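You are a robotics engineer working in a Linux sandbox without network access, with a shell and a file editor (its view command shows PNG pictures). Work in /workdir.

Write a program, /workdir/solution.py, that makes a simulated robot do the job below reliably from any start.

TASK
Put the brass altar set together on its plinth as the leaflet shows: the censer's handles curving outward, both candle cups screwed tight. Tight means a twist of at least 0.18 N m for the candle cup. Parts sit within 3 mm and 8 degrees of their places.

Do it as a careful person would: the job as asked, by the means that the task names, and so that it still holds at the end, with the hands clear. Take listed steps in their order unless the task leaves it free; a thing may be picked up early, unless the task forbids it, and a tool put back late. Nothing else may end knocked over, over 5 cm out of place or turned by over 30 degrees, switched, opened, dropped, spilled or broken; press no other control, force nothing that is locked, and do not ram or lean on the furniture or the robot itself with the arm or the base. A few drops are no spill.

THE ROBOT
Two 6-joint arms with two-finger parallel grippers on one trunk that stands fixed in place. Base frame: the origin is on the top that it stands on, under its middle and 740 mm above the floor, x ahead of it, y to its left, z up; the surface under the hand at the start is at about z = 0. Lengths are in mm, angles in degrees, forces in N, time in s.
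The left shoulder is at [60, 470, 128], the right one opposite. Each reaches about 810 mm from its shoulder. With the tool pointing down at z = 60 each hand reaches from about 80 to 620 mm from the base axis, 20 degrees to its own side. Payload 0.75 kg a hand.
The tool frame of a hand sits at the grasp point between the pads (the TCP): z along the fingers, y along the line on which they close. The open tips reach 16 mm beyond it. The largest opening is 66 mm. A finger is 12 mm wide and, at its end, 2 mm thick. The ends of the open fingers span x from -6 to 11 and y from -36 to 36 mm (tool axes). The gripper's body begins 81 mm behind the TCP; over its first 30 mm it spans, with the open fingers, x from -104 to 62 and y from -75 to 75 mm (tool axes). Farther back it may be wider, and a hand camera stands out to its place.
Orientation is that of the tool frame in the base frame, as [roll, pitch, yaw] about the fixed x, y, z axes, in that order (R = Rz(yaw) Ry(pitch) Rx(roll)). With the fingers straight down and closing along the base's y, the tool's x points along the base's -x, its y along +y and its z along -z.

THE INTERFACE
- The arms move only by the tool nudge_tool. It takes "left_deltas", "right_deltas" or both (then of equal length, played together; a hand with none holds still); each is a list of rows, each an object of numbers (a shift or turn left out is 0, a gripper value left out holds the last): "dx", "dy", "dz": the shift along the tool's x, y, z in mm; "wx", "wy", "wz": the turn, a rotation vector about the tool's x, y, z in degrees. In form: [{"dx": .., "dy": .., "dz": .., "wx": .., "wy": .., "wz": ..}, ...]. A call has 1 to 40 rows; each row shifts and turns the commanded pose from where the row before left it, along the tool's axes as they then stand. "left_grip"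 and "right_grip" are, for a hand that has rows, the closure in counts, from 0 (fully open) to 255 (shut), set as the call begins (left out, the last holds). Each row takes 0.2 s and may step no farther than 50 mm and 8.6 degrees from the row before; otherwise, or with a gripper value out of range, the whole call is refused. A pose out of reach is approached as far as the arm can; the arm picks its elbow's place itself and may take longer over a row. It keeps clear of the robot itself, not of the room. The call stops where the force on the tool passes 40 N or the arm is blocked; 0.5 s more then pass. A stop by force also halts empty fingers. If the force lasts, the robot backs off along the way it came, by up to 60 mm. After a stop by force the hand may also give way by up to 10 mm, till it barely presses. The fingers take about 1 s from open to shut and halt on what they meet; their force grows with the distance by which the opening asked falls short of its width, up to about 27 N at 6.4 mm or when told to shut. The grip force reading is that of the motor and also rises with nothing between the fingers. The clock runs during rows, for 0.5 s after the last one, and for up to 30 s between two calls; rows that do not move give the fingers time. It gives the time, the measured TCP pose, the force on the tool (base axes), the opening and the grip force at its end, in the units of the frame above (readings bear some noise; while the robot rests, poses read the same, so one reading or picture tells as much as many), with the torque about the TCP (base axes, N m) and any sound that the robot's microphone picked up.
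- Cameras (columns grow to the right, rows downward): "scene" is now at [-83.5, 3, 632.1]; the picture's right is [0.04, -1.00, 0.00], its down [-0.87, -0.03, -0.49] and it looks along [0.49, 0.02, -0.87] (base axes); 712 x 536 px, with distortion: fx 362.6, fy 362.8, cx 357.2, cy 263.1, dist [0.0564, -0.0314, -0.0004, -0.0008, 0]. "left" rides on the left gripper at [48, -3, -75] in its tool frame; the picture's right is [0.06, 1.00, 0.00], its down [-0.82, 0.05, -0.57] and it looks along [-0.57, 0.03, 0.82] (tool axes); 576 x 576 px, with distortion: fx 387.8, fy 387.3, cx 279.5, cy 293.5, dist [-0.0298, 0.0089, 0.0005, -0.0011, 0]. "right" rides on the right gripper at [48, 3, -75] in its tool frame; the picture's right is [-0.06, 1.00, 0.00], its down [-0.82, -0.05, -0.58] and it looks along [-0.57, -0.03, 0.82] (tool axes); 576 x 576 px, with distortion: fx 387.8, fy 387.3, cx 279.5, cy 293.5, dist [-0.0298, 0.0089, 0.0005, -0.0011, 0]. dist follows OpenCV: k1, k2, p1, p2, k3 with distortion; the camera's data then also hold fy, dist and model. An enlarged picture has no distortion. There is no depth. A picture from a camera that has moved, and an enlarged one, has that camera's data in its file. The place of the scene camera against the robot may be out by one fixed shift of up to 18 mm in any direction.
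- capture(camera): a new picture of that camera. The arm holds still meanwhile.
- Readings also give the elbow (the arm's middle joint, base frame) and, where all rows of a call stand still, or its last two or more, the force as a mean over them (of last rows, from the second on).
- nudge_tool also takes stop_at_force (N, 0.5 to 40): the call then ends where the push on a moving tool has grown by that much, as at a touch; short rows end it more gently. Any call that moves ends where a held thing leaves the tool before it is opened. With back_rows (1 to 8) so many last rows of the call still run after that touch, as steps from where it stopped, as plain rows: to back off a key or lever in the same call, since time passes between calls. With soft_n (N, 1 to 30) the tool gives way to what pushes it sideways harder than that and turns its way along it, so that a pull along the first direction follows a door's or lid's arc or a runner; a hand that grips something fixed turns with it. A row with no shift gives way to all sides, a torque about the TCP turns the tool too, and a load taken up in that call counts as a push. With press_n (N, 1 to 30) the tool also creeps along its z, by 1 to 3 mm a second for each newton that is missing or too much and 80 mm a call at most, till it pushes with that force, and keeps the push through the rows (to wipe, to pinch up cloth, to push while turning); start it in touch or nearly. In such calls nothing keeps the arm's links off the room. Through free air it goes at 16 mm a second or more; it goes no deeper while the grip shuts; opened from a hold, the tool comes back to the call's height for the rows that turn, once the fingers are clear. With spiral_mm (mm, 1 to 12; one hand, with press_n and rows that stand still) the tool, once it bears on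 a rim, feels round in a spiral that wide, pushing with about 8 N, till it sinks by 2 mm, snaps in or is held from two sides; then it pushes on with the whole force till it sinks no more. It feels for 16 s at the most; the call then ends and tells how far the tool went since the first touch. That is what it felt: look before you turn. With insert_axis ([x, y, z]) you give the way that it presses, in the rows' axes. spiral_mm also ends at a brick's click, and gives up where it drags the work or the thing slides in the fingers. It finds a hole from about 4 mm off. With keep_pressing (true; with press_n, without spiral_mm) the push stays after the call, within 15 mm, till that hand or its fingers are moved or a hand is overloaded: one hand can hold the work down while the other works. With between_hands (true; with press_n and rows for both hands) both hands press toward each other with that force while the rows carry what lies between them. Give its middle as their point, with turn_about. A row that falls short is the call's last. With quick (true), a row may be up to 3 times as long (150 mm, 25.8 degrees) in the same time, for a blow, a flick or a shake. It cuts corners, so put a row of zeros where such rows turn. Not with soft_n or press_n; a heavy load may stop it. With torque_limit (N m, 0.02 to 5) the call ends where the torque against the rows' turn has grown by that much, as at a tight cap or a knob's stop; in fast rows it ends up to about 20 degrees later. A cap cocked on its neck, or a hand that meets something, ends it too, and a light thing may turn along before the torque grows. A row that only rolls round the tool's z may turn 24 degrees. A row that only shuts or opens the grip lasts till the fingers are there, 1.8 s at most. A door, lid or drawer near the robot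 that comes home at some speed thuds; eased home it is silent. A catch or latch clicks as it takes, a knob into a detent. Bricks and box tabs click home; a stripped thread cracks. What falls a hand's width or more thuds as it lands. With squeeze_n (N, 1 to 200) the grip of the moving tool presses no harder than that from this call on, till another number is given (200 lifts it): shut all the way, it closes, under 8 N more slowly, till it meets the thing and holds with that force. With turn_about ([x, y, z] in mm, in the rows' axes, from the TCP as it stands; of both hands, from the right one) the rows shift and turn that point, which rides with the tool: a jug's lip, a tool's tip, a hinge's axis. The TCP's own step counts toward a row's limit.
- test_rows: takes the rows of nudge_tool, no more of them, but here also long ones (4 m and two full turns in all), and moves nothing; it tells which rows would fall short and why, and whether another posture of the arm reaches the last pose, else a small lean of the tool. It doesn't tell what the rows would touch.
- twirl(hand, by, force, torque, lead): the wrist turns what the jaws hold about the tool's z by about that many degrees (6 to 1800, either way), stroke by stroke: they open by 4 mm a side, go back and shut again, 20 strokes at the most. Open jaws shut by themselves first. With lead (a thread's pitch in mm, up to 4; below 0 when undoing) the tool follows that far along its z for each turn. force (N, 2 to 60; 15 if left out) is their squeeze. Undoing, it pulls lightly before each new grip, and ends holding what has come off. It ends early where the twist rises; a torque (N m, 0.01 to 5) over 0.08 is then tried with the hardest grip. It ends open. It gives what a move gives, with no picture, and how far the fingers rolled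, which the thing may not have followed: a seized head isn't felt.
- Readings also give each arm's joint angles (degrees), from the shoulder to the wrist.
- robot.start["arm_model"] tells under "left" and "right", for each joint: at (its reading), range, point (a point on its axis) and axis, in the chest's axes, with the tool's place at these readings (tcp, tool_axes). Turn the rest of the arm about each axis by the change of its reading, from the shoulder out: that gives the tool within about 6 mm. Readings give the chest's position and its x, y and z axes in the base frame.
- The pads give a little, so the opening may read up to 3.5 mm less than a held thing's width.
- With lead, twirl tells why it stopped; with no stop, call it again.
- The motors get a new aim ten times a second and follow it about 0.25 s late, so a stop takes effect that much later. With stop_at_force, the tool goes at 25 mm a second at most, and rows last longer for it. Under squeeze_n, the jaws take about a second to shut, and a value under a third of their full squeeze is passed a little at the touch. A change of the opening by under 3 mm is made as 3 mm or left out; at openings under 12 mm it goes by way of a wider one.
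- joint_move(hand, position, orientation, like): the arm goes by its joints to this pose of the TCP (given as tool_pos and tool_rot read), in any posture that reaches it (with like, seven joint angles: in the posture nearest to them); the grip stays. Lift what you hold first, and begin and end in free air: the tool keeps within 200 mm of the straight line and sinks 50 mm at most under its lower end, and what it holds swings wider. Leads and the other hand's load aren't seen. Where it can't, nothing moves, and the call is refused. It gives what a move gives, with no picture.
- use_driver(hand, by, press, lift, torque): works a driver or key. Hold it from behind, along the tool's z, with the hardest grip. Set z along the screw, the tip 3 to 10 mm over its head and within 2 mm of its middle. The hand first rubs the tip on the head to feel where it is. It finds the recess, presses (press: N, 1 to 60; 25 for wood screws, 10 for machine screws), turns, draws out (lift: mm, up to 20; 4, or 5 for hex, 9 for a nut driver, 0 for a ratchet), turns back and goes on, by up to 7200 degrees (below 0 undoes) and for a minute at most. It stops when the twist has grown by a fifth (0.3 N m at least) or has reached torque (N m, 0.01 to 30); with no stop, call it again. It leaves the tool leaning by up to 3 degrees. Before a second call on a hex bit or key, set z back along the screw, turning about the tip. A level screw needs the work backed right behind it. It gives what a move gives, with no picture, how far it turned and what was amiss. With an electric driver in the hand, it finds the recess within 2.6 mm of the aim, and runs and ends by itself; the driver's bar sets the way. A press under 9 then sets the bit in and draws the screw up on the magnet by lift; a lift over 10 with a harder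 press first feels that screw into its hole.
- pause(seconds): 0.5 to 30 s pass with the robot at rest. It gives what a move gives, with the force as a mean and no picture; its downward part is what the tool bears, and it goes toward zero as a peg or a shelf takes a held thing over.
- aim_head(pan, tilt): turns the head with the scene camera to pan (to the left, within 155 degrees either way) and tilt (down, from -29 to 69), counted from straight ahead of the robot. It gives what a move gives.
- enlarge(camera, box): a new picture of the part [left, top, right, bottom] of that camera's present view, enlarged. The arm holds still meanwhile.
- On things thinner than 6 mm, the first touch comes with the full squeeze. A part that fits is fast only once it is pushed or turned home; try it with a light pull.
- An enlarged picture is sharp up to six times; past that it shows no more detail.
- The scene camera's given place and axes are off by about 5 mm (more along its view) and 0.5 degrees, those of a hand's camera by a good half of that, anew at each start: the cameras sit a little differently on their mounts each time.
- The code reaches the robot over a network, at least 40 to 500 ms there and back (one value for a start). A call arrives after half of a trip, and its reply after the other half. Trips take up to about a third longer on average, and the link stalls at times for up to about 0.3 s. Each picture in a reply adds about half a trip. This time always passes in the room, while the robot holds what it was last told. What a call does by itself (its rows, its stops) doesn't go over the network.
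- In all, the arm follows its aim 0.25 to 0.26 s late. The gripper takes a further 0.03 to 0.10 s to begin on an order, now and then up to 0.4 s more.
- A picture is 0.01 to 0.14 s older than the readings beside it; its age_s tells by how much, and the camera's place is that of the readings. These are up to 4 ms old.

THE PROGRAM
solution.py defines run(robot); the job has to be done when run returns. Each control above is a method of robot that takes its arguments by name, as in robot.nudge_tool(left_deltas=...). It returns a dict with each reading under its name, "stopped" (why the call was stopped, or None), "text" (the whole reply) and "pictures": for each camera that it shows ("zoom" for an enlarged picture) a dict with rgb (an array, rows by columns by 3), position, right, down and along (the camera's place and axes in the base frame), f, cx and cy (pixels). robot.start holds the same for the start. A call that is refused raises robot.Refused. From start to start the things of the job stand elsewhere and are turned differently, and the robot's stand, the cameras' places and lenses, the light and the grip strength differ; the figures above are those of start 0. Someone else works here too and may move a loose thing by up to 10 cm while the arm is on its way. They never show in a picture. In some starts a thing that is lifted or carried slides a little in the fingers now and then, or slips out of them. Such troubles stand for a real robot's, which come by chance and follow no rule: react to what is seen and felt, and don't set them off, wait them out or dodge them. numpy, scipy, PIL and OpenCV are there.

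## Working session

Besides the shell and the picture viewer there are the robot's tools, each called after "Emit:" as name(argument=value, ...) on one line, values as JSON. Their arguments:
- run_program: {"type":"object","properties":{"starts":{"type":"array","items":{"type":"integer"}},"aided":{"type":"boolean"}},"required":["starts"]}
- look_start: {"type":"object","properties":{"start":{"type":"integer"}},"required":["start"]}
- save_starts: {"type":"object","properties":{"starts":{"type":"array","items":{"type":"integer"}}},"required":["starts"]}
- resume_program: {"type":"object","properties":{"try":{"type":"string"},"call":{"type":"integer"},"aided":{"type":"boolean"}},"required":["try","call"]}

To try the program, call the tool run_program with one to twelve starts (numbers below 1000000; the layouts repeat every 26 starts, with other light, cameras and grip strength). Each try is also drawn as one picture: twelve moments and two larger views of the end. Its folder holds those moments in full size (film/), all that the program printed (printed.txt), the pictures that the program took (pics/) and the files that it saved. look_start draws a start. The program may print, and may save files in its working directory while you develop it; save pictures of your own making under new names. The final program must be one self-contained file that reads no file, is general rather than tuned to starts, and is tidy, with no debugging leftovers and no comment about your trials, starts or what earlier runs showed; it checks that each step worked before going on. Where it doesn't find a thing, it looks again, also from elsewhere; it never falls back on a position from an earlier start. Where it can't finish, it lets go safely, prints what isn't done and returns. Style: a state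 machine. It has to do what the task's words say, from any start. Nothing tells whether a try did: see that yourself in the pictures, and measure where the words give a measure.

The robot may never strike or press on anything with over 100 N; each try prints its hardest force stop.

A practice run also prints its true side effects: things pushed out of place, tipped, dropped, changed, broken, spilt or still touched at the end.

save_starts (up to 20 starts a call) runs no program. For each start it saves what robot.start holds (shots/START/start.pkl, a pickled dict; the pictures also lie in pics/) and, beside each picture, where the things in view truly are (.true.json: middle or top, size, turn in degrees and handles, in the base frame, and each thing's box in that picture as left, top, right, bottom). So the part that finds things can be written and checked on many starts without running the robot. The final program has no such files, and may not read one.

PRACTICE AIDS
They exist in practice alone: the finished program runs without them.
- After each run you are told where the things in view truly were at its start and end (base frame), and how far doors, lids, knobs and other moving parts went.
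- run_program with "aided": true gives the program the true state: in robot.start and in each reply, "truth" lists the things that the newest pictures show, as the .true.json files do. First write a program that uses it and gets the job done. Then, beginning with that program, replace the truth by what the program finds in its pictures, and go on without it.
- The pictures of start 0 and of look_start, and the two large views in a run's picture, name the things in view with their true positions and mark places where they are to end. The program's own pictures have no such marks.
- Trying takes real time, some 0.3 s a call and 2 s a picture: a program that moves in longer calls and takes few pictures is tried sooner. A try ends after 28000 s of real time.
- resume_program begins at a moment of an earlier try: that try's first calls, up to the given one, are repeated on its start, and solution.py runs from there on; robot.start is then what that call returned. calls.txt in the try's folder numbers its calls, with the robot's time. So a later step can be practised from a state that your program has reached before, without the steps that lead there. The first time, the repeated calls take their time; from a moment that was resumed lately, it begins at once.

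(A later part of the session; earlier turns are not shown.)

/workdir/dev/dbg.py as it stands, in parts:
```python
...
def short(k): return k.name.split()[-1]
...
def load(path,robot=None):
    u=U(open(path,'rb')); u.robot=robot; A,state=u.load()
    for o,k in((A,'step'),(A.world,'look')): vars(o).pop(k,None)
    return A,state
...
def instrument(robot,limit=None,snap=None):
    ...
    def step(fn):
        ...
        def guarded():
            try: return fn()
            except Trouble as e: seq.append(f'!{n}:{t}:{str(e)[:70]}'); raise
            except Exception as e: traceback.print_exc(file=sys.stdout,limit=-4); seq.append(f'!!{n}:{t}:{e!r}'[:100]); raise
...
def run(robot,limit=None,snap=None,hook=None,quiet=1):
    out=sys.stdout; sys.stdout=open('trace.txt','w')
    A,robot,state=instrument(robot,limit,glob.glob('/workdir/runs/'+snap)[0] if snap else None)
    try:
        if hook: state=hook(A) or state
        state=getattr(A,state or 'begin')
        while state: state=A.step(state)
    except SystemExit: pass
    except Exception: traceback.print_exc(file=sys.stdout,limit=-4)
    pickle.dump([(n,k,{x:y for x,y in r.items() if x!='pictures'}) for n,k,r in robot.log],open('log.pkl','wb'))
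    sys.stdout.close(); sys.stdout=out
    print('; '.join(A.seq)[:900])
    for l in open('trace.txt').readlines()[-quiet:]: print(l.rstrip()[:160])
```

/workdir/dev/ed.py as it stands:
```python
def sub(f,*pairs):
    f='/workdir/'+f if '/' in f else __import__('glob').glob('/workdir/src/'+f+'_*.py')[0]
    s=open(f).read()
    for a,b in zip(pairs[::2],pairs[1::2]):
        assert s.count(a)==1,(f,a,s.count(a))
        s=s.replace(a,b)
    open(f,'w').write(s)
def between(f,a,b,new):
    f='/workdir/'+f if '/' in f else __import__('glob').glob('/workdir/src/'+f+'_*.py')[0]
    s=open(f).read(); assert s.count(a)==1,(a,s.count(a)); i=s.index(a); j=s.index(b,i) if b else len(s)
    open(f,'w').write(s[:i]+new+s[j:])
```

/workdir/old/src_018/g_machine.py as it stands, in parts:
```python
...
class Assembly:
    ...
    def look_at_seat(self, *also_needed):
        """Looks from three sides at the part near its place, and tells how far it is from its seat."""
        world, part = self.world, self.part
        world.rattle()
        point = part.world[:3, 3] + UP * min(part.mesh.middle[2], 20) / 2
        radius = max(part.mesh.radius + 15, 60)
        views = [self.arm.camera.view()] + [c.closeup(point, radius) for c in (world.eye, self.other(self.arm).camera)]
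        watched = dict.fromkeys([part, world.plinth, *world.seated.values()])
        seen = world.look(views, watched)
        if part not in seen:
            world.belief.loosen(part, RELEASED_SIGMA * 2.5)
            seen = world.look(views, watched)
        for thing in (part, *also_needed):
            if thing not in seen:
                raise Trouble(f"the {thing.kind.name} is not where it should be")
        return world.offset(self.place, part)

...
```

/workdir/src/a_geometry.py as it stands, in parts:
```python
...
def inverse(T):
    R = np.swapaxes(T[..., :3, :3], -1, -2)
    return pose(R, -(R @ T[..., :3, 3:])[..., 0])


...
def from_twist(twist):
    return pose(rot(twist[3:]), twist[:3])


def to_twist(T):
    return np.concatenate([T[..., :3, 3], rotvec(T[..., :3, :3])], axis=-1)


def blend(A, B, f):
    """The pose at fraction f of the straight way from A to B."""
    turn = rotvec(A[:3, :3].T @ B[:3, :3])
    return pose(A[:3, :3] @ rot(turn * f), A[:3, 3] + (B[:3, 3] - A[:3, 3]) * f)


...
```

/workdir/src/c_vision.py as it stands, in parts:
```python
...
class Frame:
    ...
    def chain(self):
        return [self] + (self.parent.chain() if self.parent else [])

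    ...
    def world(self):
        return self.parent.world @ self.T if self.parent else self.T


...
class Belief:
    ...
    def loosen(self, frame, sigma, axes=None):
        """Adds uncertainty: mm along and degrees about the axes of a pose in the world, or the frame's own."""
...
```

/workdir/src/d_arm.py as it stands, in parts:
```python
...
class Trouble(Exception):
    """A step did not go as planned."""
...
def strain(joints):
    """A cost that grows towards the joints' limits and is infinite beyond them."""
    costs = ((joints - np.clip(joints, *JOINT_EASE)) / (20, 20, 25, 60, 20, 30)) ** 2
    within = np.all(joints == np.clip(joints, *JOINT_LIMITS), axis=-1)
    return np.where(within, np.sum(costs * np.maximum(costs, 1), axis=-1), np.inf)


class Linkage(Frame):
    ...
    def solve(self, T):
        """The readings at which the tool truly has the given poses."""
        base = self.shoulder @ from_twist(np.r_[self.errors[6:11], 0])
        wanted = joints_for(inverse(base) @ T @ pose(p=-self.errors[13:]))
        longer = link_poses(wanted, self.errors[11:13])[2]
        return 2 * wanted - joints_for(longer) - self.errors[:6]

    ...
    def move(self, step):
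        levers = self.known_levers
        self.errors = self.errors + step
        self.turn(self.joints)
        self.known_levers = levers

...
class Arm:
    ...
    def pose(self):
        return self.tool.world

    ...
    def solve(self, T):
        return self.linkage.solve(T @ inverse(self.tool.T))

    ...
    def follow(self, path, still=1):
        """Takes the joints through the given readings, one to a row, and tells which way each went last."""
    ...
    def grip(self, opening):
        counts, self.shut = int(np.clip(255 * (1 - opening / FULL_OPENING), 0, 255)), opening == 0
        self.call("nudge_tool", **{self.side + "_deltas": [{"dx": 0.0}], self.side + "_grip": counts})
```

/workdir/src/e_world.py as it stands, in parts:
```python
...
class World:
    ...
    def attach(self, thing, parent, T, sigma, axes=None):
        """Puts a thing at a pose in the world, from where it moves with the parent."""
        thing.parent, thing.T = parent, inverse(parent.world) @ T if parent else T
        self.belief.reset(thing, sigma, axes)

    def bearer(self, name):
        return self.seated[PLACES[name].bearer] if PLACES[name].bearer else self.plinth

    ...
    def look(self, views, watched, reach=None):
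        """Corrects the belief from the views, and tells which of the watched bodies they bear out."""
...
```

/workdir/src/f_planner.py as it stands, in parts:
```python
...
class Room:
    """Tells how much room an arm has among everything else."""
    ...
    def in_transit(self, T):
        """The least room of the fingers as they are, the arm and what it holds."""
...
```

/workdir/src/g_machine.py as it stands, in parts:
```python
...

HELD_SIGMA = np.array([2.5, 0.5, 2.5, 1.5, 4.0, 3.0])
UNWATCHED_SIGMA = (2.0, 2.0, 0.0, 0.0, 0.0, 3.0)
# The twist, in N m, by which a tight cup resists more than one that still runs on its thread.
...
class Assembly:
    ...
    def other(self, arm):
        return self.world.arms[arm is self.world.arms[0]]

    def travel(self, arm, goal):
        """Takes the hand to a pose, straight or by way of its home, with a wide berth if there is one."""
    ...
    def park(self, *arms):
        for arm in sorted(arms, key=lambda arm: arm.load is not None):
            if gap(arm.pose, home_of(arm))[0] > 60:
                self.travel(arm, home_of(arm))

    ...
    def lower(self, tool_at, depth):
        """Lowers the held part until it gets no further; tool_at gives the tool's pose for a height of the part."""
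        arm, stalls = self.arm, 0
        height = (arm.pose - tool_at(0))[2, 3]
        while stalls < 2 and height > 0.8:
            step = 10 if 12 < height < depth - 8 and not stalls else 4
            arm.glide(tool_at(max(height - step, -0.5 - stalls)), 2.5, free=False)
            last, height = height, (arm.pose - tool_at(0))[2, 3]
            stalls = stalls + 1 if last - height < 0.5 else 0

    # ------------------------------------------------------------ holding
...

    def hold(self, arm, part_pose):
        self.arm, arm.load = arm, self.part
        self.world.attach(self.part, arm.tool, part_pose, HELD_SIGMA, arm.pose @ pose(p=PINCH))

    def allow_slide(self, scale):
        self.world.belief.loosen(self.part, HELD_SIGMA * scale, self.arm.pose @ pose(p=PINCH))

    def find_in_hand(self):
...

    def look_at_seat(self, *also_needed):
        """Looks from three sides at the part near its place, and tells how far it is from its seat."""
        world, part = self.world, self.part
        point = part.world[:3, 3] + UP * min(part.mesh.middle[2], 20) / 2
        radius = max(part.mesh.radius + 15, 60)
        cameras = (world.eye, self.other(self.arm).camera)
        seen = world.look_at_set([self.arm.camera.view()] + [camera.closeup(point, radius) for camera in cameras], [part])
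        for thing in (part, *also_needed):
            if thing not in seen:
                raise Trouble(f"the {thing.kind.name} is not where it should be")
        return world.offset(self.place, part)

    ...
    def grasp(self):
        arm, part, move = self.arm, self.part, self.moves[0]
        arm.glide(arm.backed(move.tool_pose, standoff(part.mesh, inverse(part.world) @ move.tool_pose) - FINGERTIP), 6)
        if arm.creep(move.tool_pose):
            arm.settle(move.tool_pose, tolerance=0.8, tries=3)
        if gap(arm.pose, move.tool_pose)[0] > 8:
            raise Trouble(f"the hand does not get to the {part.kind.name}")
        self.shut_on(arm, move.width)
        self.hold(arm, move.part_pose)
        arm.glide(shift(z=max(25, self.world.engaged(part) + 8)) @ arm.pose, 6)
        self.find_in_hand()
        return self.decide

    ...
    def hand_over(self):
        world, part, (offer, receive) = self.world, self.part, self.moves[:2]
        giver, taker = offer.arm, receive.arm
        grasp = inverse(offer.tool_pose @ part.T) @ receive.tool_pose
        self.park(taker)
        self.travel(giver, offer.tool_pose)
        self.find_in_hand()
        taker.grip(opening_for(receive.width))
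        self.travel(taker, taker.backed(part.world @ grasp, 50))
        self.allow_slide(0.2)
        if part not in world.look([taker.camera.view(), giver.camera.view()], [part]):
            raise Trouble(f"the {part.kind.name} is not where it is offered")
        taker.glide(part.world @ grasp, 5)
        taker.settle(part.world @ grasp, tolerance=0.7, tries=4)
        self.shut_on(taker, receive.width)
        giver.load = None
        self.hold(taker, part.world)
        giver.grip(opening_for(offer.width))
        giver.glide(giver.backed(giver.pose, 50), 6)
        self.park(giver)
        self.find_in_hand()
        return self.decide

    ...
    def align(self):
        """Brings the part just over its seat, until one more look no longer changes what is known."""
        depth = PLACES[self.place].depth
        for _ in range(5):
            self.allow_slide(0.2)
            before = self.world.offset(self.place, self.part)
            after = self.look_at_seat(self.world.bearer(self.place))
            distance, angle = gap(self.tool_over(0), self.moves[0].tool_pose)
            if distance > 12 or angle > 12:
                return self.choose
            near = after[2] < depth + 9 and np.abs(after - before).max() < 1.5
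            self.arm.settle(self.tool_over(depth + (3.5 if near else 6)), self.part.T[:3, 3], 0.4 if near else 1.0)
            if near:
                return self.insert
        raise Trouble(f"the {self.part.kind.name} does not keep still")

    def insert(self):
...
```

```bash
cd /workdir/dev; python - <<'E'
from ed import *
sub('g','''HELD_SIGMA = np.array([2.5, 0.5, 2.5, 1.5, 4.0, 3.0])
''','''# The pads square a part up, but it can slide and swing between them.
HELD_SIGMA = np.array([2.5, 0.3, 2.5, 0.4, 4.0, 1.0])
SLIDES = np.array([1, 0, 1, 0, 1, 0])
''','''    def hold(self, arm, part_pose):
        self.arm, arm.load = arm, self.part
        self.world.attach(self.part, arm.tool, part_pose, HELD_SIGMA, arm.pose @ pose(p=PINCH))

    def allow_slide(self, scale):
        self.world.belief.loosen(self.part, HELD_SIGMA * scale, self.arm.pose @ pose(p=PINCH))
''','''    def hold(self, arm, part_pose, tool_pose):
        """From now on the part moves with the hand, which was to take it at the given tool pose."""
        self.arm, arm.load = arm, self.part
        pinch, planned = arm.pose @ pose(p=PINCH), tool_pose @ pose(p=PINCH)
        miss = from_twist(to_twist(inverse(pinch) @ planned) * SLIDES)
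        self.world.attach(self.part, arm.tool, pinch @ miss @ inverse(planned) @ part_pose, HELD_SIGMA, pinch)

    def allow_slide(self, scale):
        self.world.belief.loosen(self.part, HELD_SIGMA * np.maximum(SLIDES, 0.5) * scale, self.arm.pose @ pose(p=PINCH))
''','self.hold(arm, move.part_pose)','self.hold(arm, move.part_pose, move.tool_pose)','self.hold(taker, part.world)','self.hold(taker, part.world, part.world @ grasp)',
'''        """Lowers the held part until it gets no further; tool_at gives the tool's pose for a height of the part."""
        arm, stalls = self.arm, 0
''','''        """Lowers the held part until it sticks or is pushed aside; tool_at gives the tool's pose for its height."""
        arm, stalls = self.arm, 0
''','''            stalls = stalls + 1 if last - height < 0.5 else 0
''','''            aside = np.hypot(*((arm.pose - tool_at(height)) @ arm.load.T)[:2, 3])
            stalls = stalls + 1 if last - height < 0.5 or aside > 2.2 else 0
''','''    def look_at_seat(self, *also_needed):''','''    def look_at_seat(self, with_bearer=False):''','''        for thing in (part, *also_needed):
            if thing not in seen:
                raise Trouble(f"the {thing.kind.name} is not where it should be")
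''','''        if part not in seen:
            raise Trouble(f"the {part.kind.name} is not where it should be")
        if with_bearer and not any(world.bearer(self.place) in thing.chain() for thing in seen):
            raise Trouble(f"the seat of the {self.place} is not where it should be")
''','self.look_at_seat(self.world.bearer(self.place))','self.look_at_seat(with_bearer=True)')
E
cat >> dbg.py <<'E'
def dropper(seed,share=1.0,kinds=None,most=70):
    """Practice only: lets parts fall on their way, tilted at random, once each."""
    rng=np.random.default_rng(seed); left={short(k):k.count for k in PARTS if not kinds or short(k) in kinds}
    def hook(A):
        for st in('carry','hand_over'):
            def state(orig=getattr(A,st)):
                arm,k=A.arm,short(A.part.kind)
                if left.get(k,0)>0:
                    left[k]-=1
                    if rng.random()<share:
                        A.park(A.other(arm)); room=Room(A.world,arm)
                        for _ in range(60):
                            T=blend(arm.pose,A.moves[0].tool_pose,rng.uniform(0,.7)); T[2,3]=rng.uniform(90,170)
                            a=rng.uniform(0,6.3); T[:3,:3]=rot(np.array([np.cos(a),np.sin(a),0])*rng.uniform(0,most))@T[:3,:3]
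                            if strain(arm.solve(T))<3 and room.in_transit(T)>22: break
                        else: return orig()
                        A.travel(arm,T); arm.grip(66); arm.follow([arm.joints]*3); arm.grip(0); raise Trouble('DROP '+k)
                return orig()
            state.__name__=st; setattr(A,st,state)
    return hook
E
sed -i "s/for o,k in((A,'step'),(A.world,'look')): vars(o).pop(k,None)/for o,k in((A,'step'),(A,'carry'),(A,'hand_over'),(A.world,'look')): vars(o).pop(k,None)/; s/print('; '.join(A.seq)\[:900\])/print('; '.join(A.seq)[:1100])/; s/seq.append(f'!{n}:{t}:{str(e)\[:70\]}')/seq.append(f'{n}:{e}' if 'DROP' in str(e) else f'!{n}:{t}:{str(e)[:70]}')/" dbg.py
cd ..; cat > solution.py <<'E'
import sys,os; sys.path.insert(0,'/workdir/dev')
import dbg
def run(robot): dbg.run(robot,hook=dbg.dropper(int(os.getcwd().split('start')[-1]),0.6))
E
python dev/lint.py x
```

```text
undefined set()
no attr set()
unused [] []
long ['        perched = kind in PARTS and (til', '                legs = [arm.sweep(leg, 3']
```

Emit:
run_program(starts=[15,17,19,21])

```text
start 15: the program ran to its end; ended at 2806 s after 1342 calls; force stops 0; side effects: none; picture: runs/023_start15/film.png
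truly, at the start (base frame, mm): altar plinth middle [381.0, 119.0, 15.0], turned -93.0 degrees; censer stand middle [330.0, -157.0, 19.0], turned 160.0 degrees; censer bowl middle [208.0, 6.0, 36.0], turned -136.0 degrees; censer lid middle [651.0, 409.0, 31.0], turned 106.0 degrees; censer handle middle [512.0, 132.0, 6.0], turned 6.0 degrees; candlestick foot middle [194.0, 159.0, 55.0], turned -28.0 degrees; candlestick stem middle [196.0, 270.0, 28.0], turned -68.0 degrees; drip dish middle [409.0, 366.0, 8.0], turned -120.0 degrees; censer handle middle [479.0, -295.0, 6.0], turned -23.0 degrees; candlestick foot middle [362.0, -381.0, 55.0], turned -44.0 degrees; candlestick stem middle [578.0, -165.0, 28.0], turned -90.0 degrees; drip dish middle [172.0, -152.0, 8.0], turned 57.0 degrees; candle cup middle [315.0, 417.0, 13.0], turned -131.0 degrees; candle cup middle [336.0, -228.0, 13.0], turned 81.0 degrees; handle block middle [465.0, -180.0, 12.0], turned -90.0 degrees; altar set leaflet middle [671.0, 109.0, 133.0], turned -88.0 degrees
truly, at the end (base frame, mm): altar plinth middle [381.0, 119.0, 15.0], turned -93.0 degrees; censer stand middle [380.0, 120.0, 43.0], turned -92.0 degrees; censer bowl middle [380.0, 119.0, 86.0], turned 87.0 degrees; censer lid middle [381.0, 119.0, 146.0], turned -93.0 degrees; censer handle middle [376.0, 49.0, 122.0], turned -93.0 degrees; candlestick foot middle [386.0, 254.0, 79.0], turned -92.0 degrees; candlestick stem middle [386.0, 254.0, 86.0], turned -162.0 degrees; drip dish middle [386.0, 254.0, 114.0], turned -154.0 degrees; censer handle middle [385.0, 190.0, 122.0], turned 87.0 degrees; candlestick foot middle [375.0, -16.0, 79.0], turned -93.0 degrees; candlestick stem middle [375.0, -15.0, 86.0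], turned -39.0 degrees; drip dish middle [375.0, -16.0, 122.0], turned -36.0 degrees; candle cup middle [315.0, 417.0, 13.0], turned -131.0 degrees; candle cup middle [342.0, -228.0, 13.0], turned 23.0 degrees; handle block middle [465.0, -180.0, 12.0], turned -90.0 degrees
152:DROP stand; 202:reach; !211:reach:the left arm has not followed its way; 233:DROP bowl; 311:DROP lid; 406:DROP handle; 483:search; 491:search; 496:reach; 506:reach; 518:search; 523:reach; 537:reach; 547:search; 552:reach; 564:search; 573:search; 589:reach; !614:grasp:the hand does not get to the censer handle; 630:search; 639:search; 648:search; 657:search; 666:search; 749:DROP stem; 811:search; 818:search; 823:search; 833:search; 902:DROP dish; 954:search; 1007:search; 1015:search; 1023:search; 1030:search; 1088:search; 1101:search; 1113:search; 1127:search; 1139:search; 1151:search; 1163:search; 1171:search; 1179:search; 1187:search; 1195:search; 1208:search; 1221:search; 1233:search; 1247:search; 1259:search; 1271:search; 1283:search; 1291:search; 1299:search; 1307:search; 1315:search; 1328:search
Not done: second dish, first cup, second cup

start 17: the program ran to its end; ended at 1425 s after 716 calls; force stops 0; side effects: none; picture: runs/023_start17/film.png
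truly, at the start (base frame, mm): altar plinth middle [407.0, 112.0, 15.0], turned -89.0 degrees; censer stand middle [142.0, 200.0, 19.0], turned 79.0 degrees; censer bowl middle [250.0, 80.0, 36.0], turned -40.0 degrees; censer lid middle [537.0, 445.0, 31.0], turned -49.0 degrees; censer handle middle [510.0, 112.0, 6.0], turned -84.0 degrees; candlestick foot middle [273.0, 387.0, 55.0], turned -10.0 degrees; candlestick stem middle [123.0, 112.0, 28.0], turned -137.0 degrees; drip dish middle [166.0, 307.0, 8.0], turned 121.0 degrees; censer handle middle [550.0, -268.0, 6.0], turned -37.0 degrees; candlestick foot middle [271.0, -224.0, 55.0], turned 125.0 degrees; candlestick stem middle [501.0, -36.0, 28.0], turned -51.0 degrees; drip dish middle [264.0, -121.0, 8.0], turned -95.0 degrees; candle cup middle [251.0, 212.0, 13.0], turned -65.0 degrees; candle cup middle [427.0, -300.0, 13.0], turned -172.0 degrees; handle block middle [465.0, -180.0, 12.0], turned -90.0 degrees
truly, at the end (base frame, mm): altar plinth middle [407.0, 112.0, 15.0], turned -89.0 degrees; censer stand middle [407.0, 113.0, 43.0], turned 92.0 degrees; censer bowl middle [407.0, 112.0, 86.0], turned 91.0 degrees; censer lid middle [407.0, 112.0, 146.0], turned -89.0 degrees; censer handle middle [157.0, 0.0, 16.0], turned 107.0 degrees; candlestick foot middle [403.0, 247.0, 79.0], turned -89.0 degrees; candlestick stem middle [123.0, 112.0, 28.0], turned -137.0 degrees; drip dish middle [166.0, 307.0, 8.0], turned 121.0 degrees; censer handle middle [406.0, 183.0, 122.0], turned 91.0 degrees; candlestick foot middle [410.0, -23.0, 79.0], turned -179.0 degrees; candlestick stem middle [501.0, -36.0, 28.0], turned -51.0 degrees; drip dish middle [224.0, -95.0, 8.0], turned -98.0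 degrees; candle cup middle [328.0, 245.0, 13.0], turned -45.0 degrees; candle cup middle [427.0, -300.0, 13.0], turned -172.0 degrees; handle block middle [465.0, -180.0, 12.0], turned -90.0 degrees
67:set_down; 142:DROP foot; 216:DROP stand; 332:DROP lid; 394:DROP handle; 418:DROP handle; 492:search; 499:search; 504:search; 509:search; 514:search; 523:search; 532:search; 541:search; 550:search; 559:search; 568:search; 577:search; 582:search; 587:search; 592:search; 597:search; 606:search; 615:search; 624:search; 633:search; 642:search; 651:search; 660:search; 665:search; 670:search; 675:search; 680:search; 689:search; 698:search; 707:search
Not done: second handle, first stem, second stem, first dish, second dish, first cup, second cup

start 19: the program ran to its end; ended at 2666 s after 1518 calls; force stops 0; side effects: none; picture: runs/023_start19/film.png
truly, at the start (base frame, mm): altar plinth middle [390.0, 51.0, 15.0], turned -93.0 degrees; censer stand middle [115.0, 326.0, 19.0], turned -31.0 degrees; censer bowl middle [263.0, -23.0, 36.0], turned -107.0 degrees; censer lid middle [368.0, 314.0, 31.0], turned 87.0 degrees; censer handle middle [487.0, -173.0, 6.0], turned -178.0 degrees; candlestick foot middle [503.0, 363.0, 55.0], turned -154.0 degrees; candlestick stem middle [113.0, 146.0, 28.0], turned 27.0 degrees; drip dish middle [181.0, 225.0, 8.0], turned 30.0 degrees; censer handle middle [228.0, -233.0, 6.0], turned 163.0 degrees; candlestick foot middle [125.0, -153.0, 55.0], turned 168.0 degrees; candlestick stem middle [202.0, 118.0, 28.0], turned -179.0 degrees; drip dish middle [315.0, -229.0, 8.0], turned -108.0 degrees; candle cup middle [255.0, 351.0, 13.0], turned -108.0 degrees; candle cup middle [132.0, -301.0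, 13.0], turned 63.0 degrees; handle block middle [415.0, -230.0, 12.0], turned -90.0 degrees; altar set leaflet middle [623.0, -6.0, 133.0], turned -89.0 degrees
truly, at the end (base frame, mm): altar plinth middle [391.0, 51.0, 15.0], turned -93.0 degrees; censer stand middle [391.0, 52.0, 43.0], turned -93.0 degrees; censer bowl middle [391.0, 52.0, 86.0], turned -93.0 degrees; censer lid middle [391.0, 52.0, 146.0], turned -93.0 degrees; censer handle middle [387.0, -19.0, 122.0], turned -93.0 degrees; candlestick foot middle [398.0, 186.0, 79.0], turned 176.0 degrees; candlestick stem middle [398.0, 186.0, 86.0], turned -43.0 degrees; drip dish middle [398.0, 186.0, 122.0], turned 82.0 degrees; censer handle middle [394.0, 122.0, 122.0], turned 87.0 degrees; candlestick foot middle [384.0, -83.0, 79.0], turned -94.0 degrees; candlestick stem middle [383.0, -83.0, 86.0], turned -148.0 degrees; drip dish middle [384.0, -83.0, 122.0], turned -59.0 degrees; candle cup middle [384.0, -83.0, 140.0], turned -115.0 degrees; candle cup middle [398.0, 186.0, 140.0], turned -132.0 degrees; handle block middle [415.0, -230.0, 12.0], turned -90.0 degrees
67:DROP foot; 212:reach; 237:DROP bowl; 312:DROP lid; 383:DROP handle; 407:DROP handle; 619:DROP stem; 758:DROP dish; 831:DROP cup; 856:DROP cup; tw23/25/34; tw32; 1179:set_down; tw31/39; tw37
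The altar set is together.

start 21: the program ran to its end; ended at 1949 s after 1125 calls; force stops 0; side effects: none; picture: runs/023_start21/film.png
truly, at the start (base frame, mm): altar plinth middle [459.0, 68.0, 15.0], turned -94.0 degrees; censer stand middle [320.0, 165.0, 19.0], turned 4.0 degrees; censer bowl middle [318.0, 42.0, 36.0], turned 72.0 degrees; censer lid middle [499.0, 357.0, 31.0], turned -176.0 degrees; censer handle middle [221.0, -133.0, 6.0], turned 130.0 degrees; candlestick foot middle [197.0, 36.0, 55.0], turned -78.0 degrees; candlestick stem middle [211.0, 116.0, 28.0], turned 19.0 degrees; drip dish middle [193.0, 198.0, 8.0], turned 41.0 degrees; censer handle middle [582.0, -279.0, 6.0], turned 145.0 degrees; candlestick foot middle [137.0, -181.0, 55.0], turned 79.0 degrees; candlestick stem middle [560.0, -174.0, 28.0], turned 38.0 degrees; drip dish middle [264.0, -239.0, 8.0], turned 8.0 degrees; candle cup middle [238.0, 282.0, 13.0], turned 37.0 degrees; candle cup middle [317.0, -97.0, 13.0], turned -36.0 degrees; handle block middle [465.0, -230.0, 12.0], turned -90.0 degrees; altar set leaflet middle [668.0, 78.0, 133.0], turned -90.0 degrees
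truly, at the end (base frame, mm): altar plinth middle [459.0, 68.0, 15.0], turned -94.0 degrees; censer stand middle [459.0, 68.0, 43.0], turned 86.0 degrees; censer bowl middle [458.0, 68.0, 86.0], turned -93.0 degrees; censer lid middle [457.0, 68.0, 146.0], turned 87.0 degrees; censer handle middle [462.0, 139.0, 122.0], turned 87.0 degrees; candlestick foot middle [467.0, 203.0, 79.0], turned 176.0 degrees; candlestick stem middle [467.0, 203.0, 86.0], turned -102.0 degrees; drip dish middle [468.0, 203.0, 114.0], turned 40.0 degrees; censer handle middle [454.0, -2.0, 122.0], turned -93.0 degrees; candlestick foot middle [450.0, -67.0, 79.0], turned 176.0 degrees; candlestick stem middle [450.0, -67.0, 86.0], turned -12.0 degrees; drip dish middle [450.0, -67.0, 122.0], turned -131.0 degrees; candle cup middle [238.0, 282.0, 13.0], turned 37.0 degrees; candle cup middle [317.0, -97.0, 13.0], turned -36.0 degrees; handle block middle [465.0, -230.0, 12.0], turned -90.0 degrees
199:DROP bowl; 347:DROP handle; 548:DROP stem; 558:search; 563:search; 568:search; 573:search; 578:search; 588:search; 597:search; 606:reach; 619:search; 628:search; 638:search; 647:search; 656:search; 661:search; 666:search; 671:search; 676:search; 686:search; 713:set_down; 796:DROP dish; 895:search; 901:search; 905:search; 909:search; 914:search; 924:search; 934:search; 942:search; 952:search; 961:search; 969:search; 977:search; 981:search; 985:search; 989:search; 994:search; 1005:search; 1015:search; 1024:search; 1034:search; 1044:search; 1053:search; 1061:search; 1065:search; 1069:search; 1073:search; 1079:search; 1091:search; 1103:search; 1113:search
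Not done: second dish, first cup, second cup
```

```bash
cd /workdir/dev; cat > tr.sh <<'E'
#!/bin/bash
# tr.sh RUN from to [lines]
awk -v a=$2 -v b=$3 '/^\[/{n=substr($1,2)+0} n>=a&&n<=b' /workdir/runs/$1*/trace.txt | grep -v "push\|\] choose\|\] survey\|\] decide\|look.*plinth" | cut -c1-${5:-130} | head -${4:-40}
E
chmod +x tr.sh; echo == 21 dish; ./tr.sh 023_start21 796 905 30; echo == 15 dish; ./tr.sh 023_start15 902 1030 40; echo == 17 handle; ./tr.sh 023_start17 418 535 40
```

```text
== 21 dish
[796 1351s 1196r] carry seat:l0 second dish
Trouble in 'carry': DROP dish
[801 1361s 1201r] recover 
   forget dish [339.0 200.2 126.1]
   found dish q0.92 [356.1 239.6 7.9] tilt 1
[806 1371s 1209r] reach take:l1 seat:l0 second dish
   look 113 s9.3 dish:70/92 
[811 1382s 1215r] grasp 
      shut 57.4 of 58 force 22.3
   look 114 s0.8 dish:80 
[820 1394s 1222r] carry seat:l0 second dish
[823 1406s 1231r] align 
      offset [-0.2 0.7 28.2 -0.4 0.4 -0.0]
[829 1411s 1238r] insert 
      offset [-0.4 -0.2 -0.0 0.1 0.1 -0.0]
[839 1420s 1248r] release 
      offset [-0.5 0.1 -13.9 -0.1 0.3 0.0]
   forget dish [470.5 206.9 108.4]
   found nothing at [542.9 257.5 20.0] n23
[849 1434s 1264r] reach take:r20 seat:r20 first dish
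   look 119 s2.6 dish:100/95 
[854 1445s 1271r] grasp 
      shut 56.6 of 58 force 21.8
   look 120 s0.3 dish:97 
[864 1458s 1279r] carry seat:r20 first dish
[867 1474s 1293r] align 
      offset [-1.4 -1.1 31.0 -0.5 -0.4 -0.0]
      offset [0.2 -1.3 25.2 -0.4 -0.0 -0.0]
[881 1487s 1310r] insert 
      offset [0.3 -0.1 0.1 -0.0 0.1 0.0]
== 15 dish
[902 1954s 1645r] carry seat:l4 second dish
Trouble in 'carry': DROP dish
[907 1966s 1652r] recover 
   forget dish [407.0 357.0 147.1]
   found dish q0.89 [365.2 441.2 3.8] tilt 0
[912 1975s 1660r] reach take:r10 seat:r10 first dish
   look 127 s5.5 dish:58/100 
[917 1986s 1666r] grasp 
      shut 57.0 of 58 force 29.7
   look 128 s1.2 dish:75 
[926 2000s 1673r] carry seat:r7 first dish
[928 2010s 1680r] align 
      offset [-0.6 -0.6 33.9 0.0 2.4 0.0]
      offset [-0.2 -0.4 26.1 0.4 0.2 0.0]
[939 2024s 1697r] insert 
      offset [0.1 -0.1 0.0 -0.1 -0.2 -0.0]
[949 2034s 1716r] release 
      offset [0.0 -0.2 0.1 -0.3 0.0 -0.0]
   forget dish [365.1 441.3 3.8]
[954 2042s 1728r] search 
   found dish q0.88 [364.8 441.2 4.2] tilt 0
[961 2060s 1740r] reach take:l0 seat:l0 second dish
   look 134 s3.4 dish:69/94 
[966 2072s 1747r] grasp 
      shut 55.7 of 58 force 30.2
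   look 135 s2.3 dish:73 
[976 2088s 1755r] carry seat:l6 second dish
[978 2096s 1760r] align 
      offset [0.6 -1.6 29.6 -0.2 -5.4 -0.0]
      offset [-0.7 1.6 24.9 -0.4 -0.6 -0.0]
[987 2106s 1773r] insert 
      offset [0.6 -0.6 -0.7 -0.1 0.4 -0.0]
[996 2116s 1785r] release 
      offset [-0.0 -0.5 -13.9 -0.3 -0.2 0.0]
   forget dish [386.0 254.6 108.6]
   found nothing at [463.9 320.1 20.0] n83
   found nothing at [485.4 283.4 20.0] n79
[1007 2136s 1804r] search 
   found nothing at [467.5 330.7 20.0] n240
   found nothing at [489.4 295.5 20.0] n223
== 17 handle
[418 705s 620r] hand_over offe:r60 rece:l31 seat:l10 first handle
Trouble in 'hand_over': DROP handle
[423 717s 630r] recover 
   forget handle [192.4 4.5 87.5]
   found handle q0.82 [163.8 -0.0 3.2] tilt 94
[428 727s 642r] reach take:r0 offe:r30 rece:l61 seat:l10 first handle
   look 62 s3.0 handle:85/84 
[433 742s 650r] grasp 
      shut 11.1 of 11.5 force 28.4
   look 63 s0.6 handle:94 
[443 756s 659r] hand_over offe:r30 rece:l61 seat:l10 first handle
   look 64 s0.4 handle:87 
   look 65 s2.3 handle:95/87 
      shut 11.2 of 12.0 force 29.2
   look 66 s0.9 handle:97 
[463 811s 707r] carry seat:l9 first handle
[468 842s 735r] align 
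      offset [-0.2 1.1 28.5 0.3 -1.2 0.2]
      offset [0.3 0.4 22.4 -0.2 0.1 0.1]
[478 852s 751r] insert 
      offset [-0.4 -0.7 0.7 -0.2 -0.5 0.8]
[487 860s 767r] release 
      offset [-0.1 -0.3 0.6 0.2 2.9 0.9]
   forget handle [163.5 0.1 3.3]
[492 867s 775r] search 
   found handle q0.82 [166.4 -1.2 -2.7] tilt 95
   forget handle [166.4 -1.2 -2.7]
[499 888s 793r] search 
   found handle q0.84 [162.7 0.7 6.3] tilt 94
   forget handle [162.7 0.7 6.3]
[504 898s 805r] search 
   found handle q0.84 [163.0 0.3 3.3] tilt 94
   forget handle [163.0 0.3 3.3]
[509 907s 816r] search 
   found handle q0.82 [162.3 0.3 8.6] tilt 93
   forget handle [162.3 0.3 8.6]
[514 916s 828r] search 
   found handle q0.82 [163.1 0.1 4.2] tilt 94
   forget handle [163.1 0.1 4.2]
[523 940s 846r] search 
```

```bash
cd /workdir && wc -l src/*.py && cat solution.py && cat build.py
```

```text
   195 src/a_geometry.py
   200 src/b_shapes.py
   473 src/c_vision.py
   264 src/d_arm.py
   318 src/e_world.py
   332 src/f_planner.py
   483 src/g_machine.py
  2265 total
import sys,os; sys.path.insert(0,'/workdir/dev')
import dbg
def run(robot): dbg.run(robot,hook=dbg.dropper(int(os.getcwd().split('start')[-1]),0.6))
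"""Joins src/*.py into solution.py."""
import glob,re
text=''.join(re.sub(r'^from [a-z]_\w+ import \*\n','',open(f).read(),flags=re.M) for f in sorted(glob.glob('/workdir/src/*.py')))
open('/workdir/solution.py','w').write(text); compile(text,'solution.py','exec'); print(len(text.splitlines()),'lines')
```

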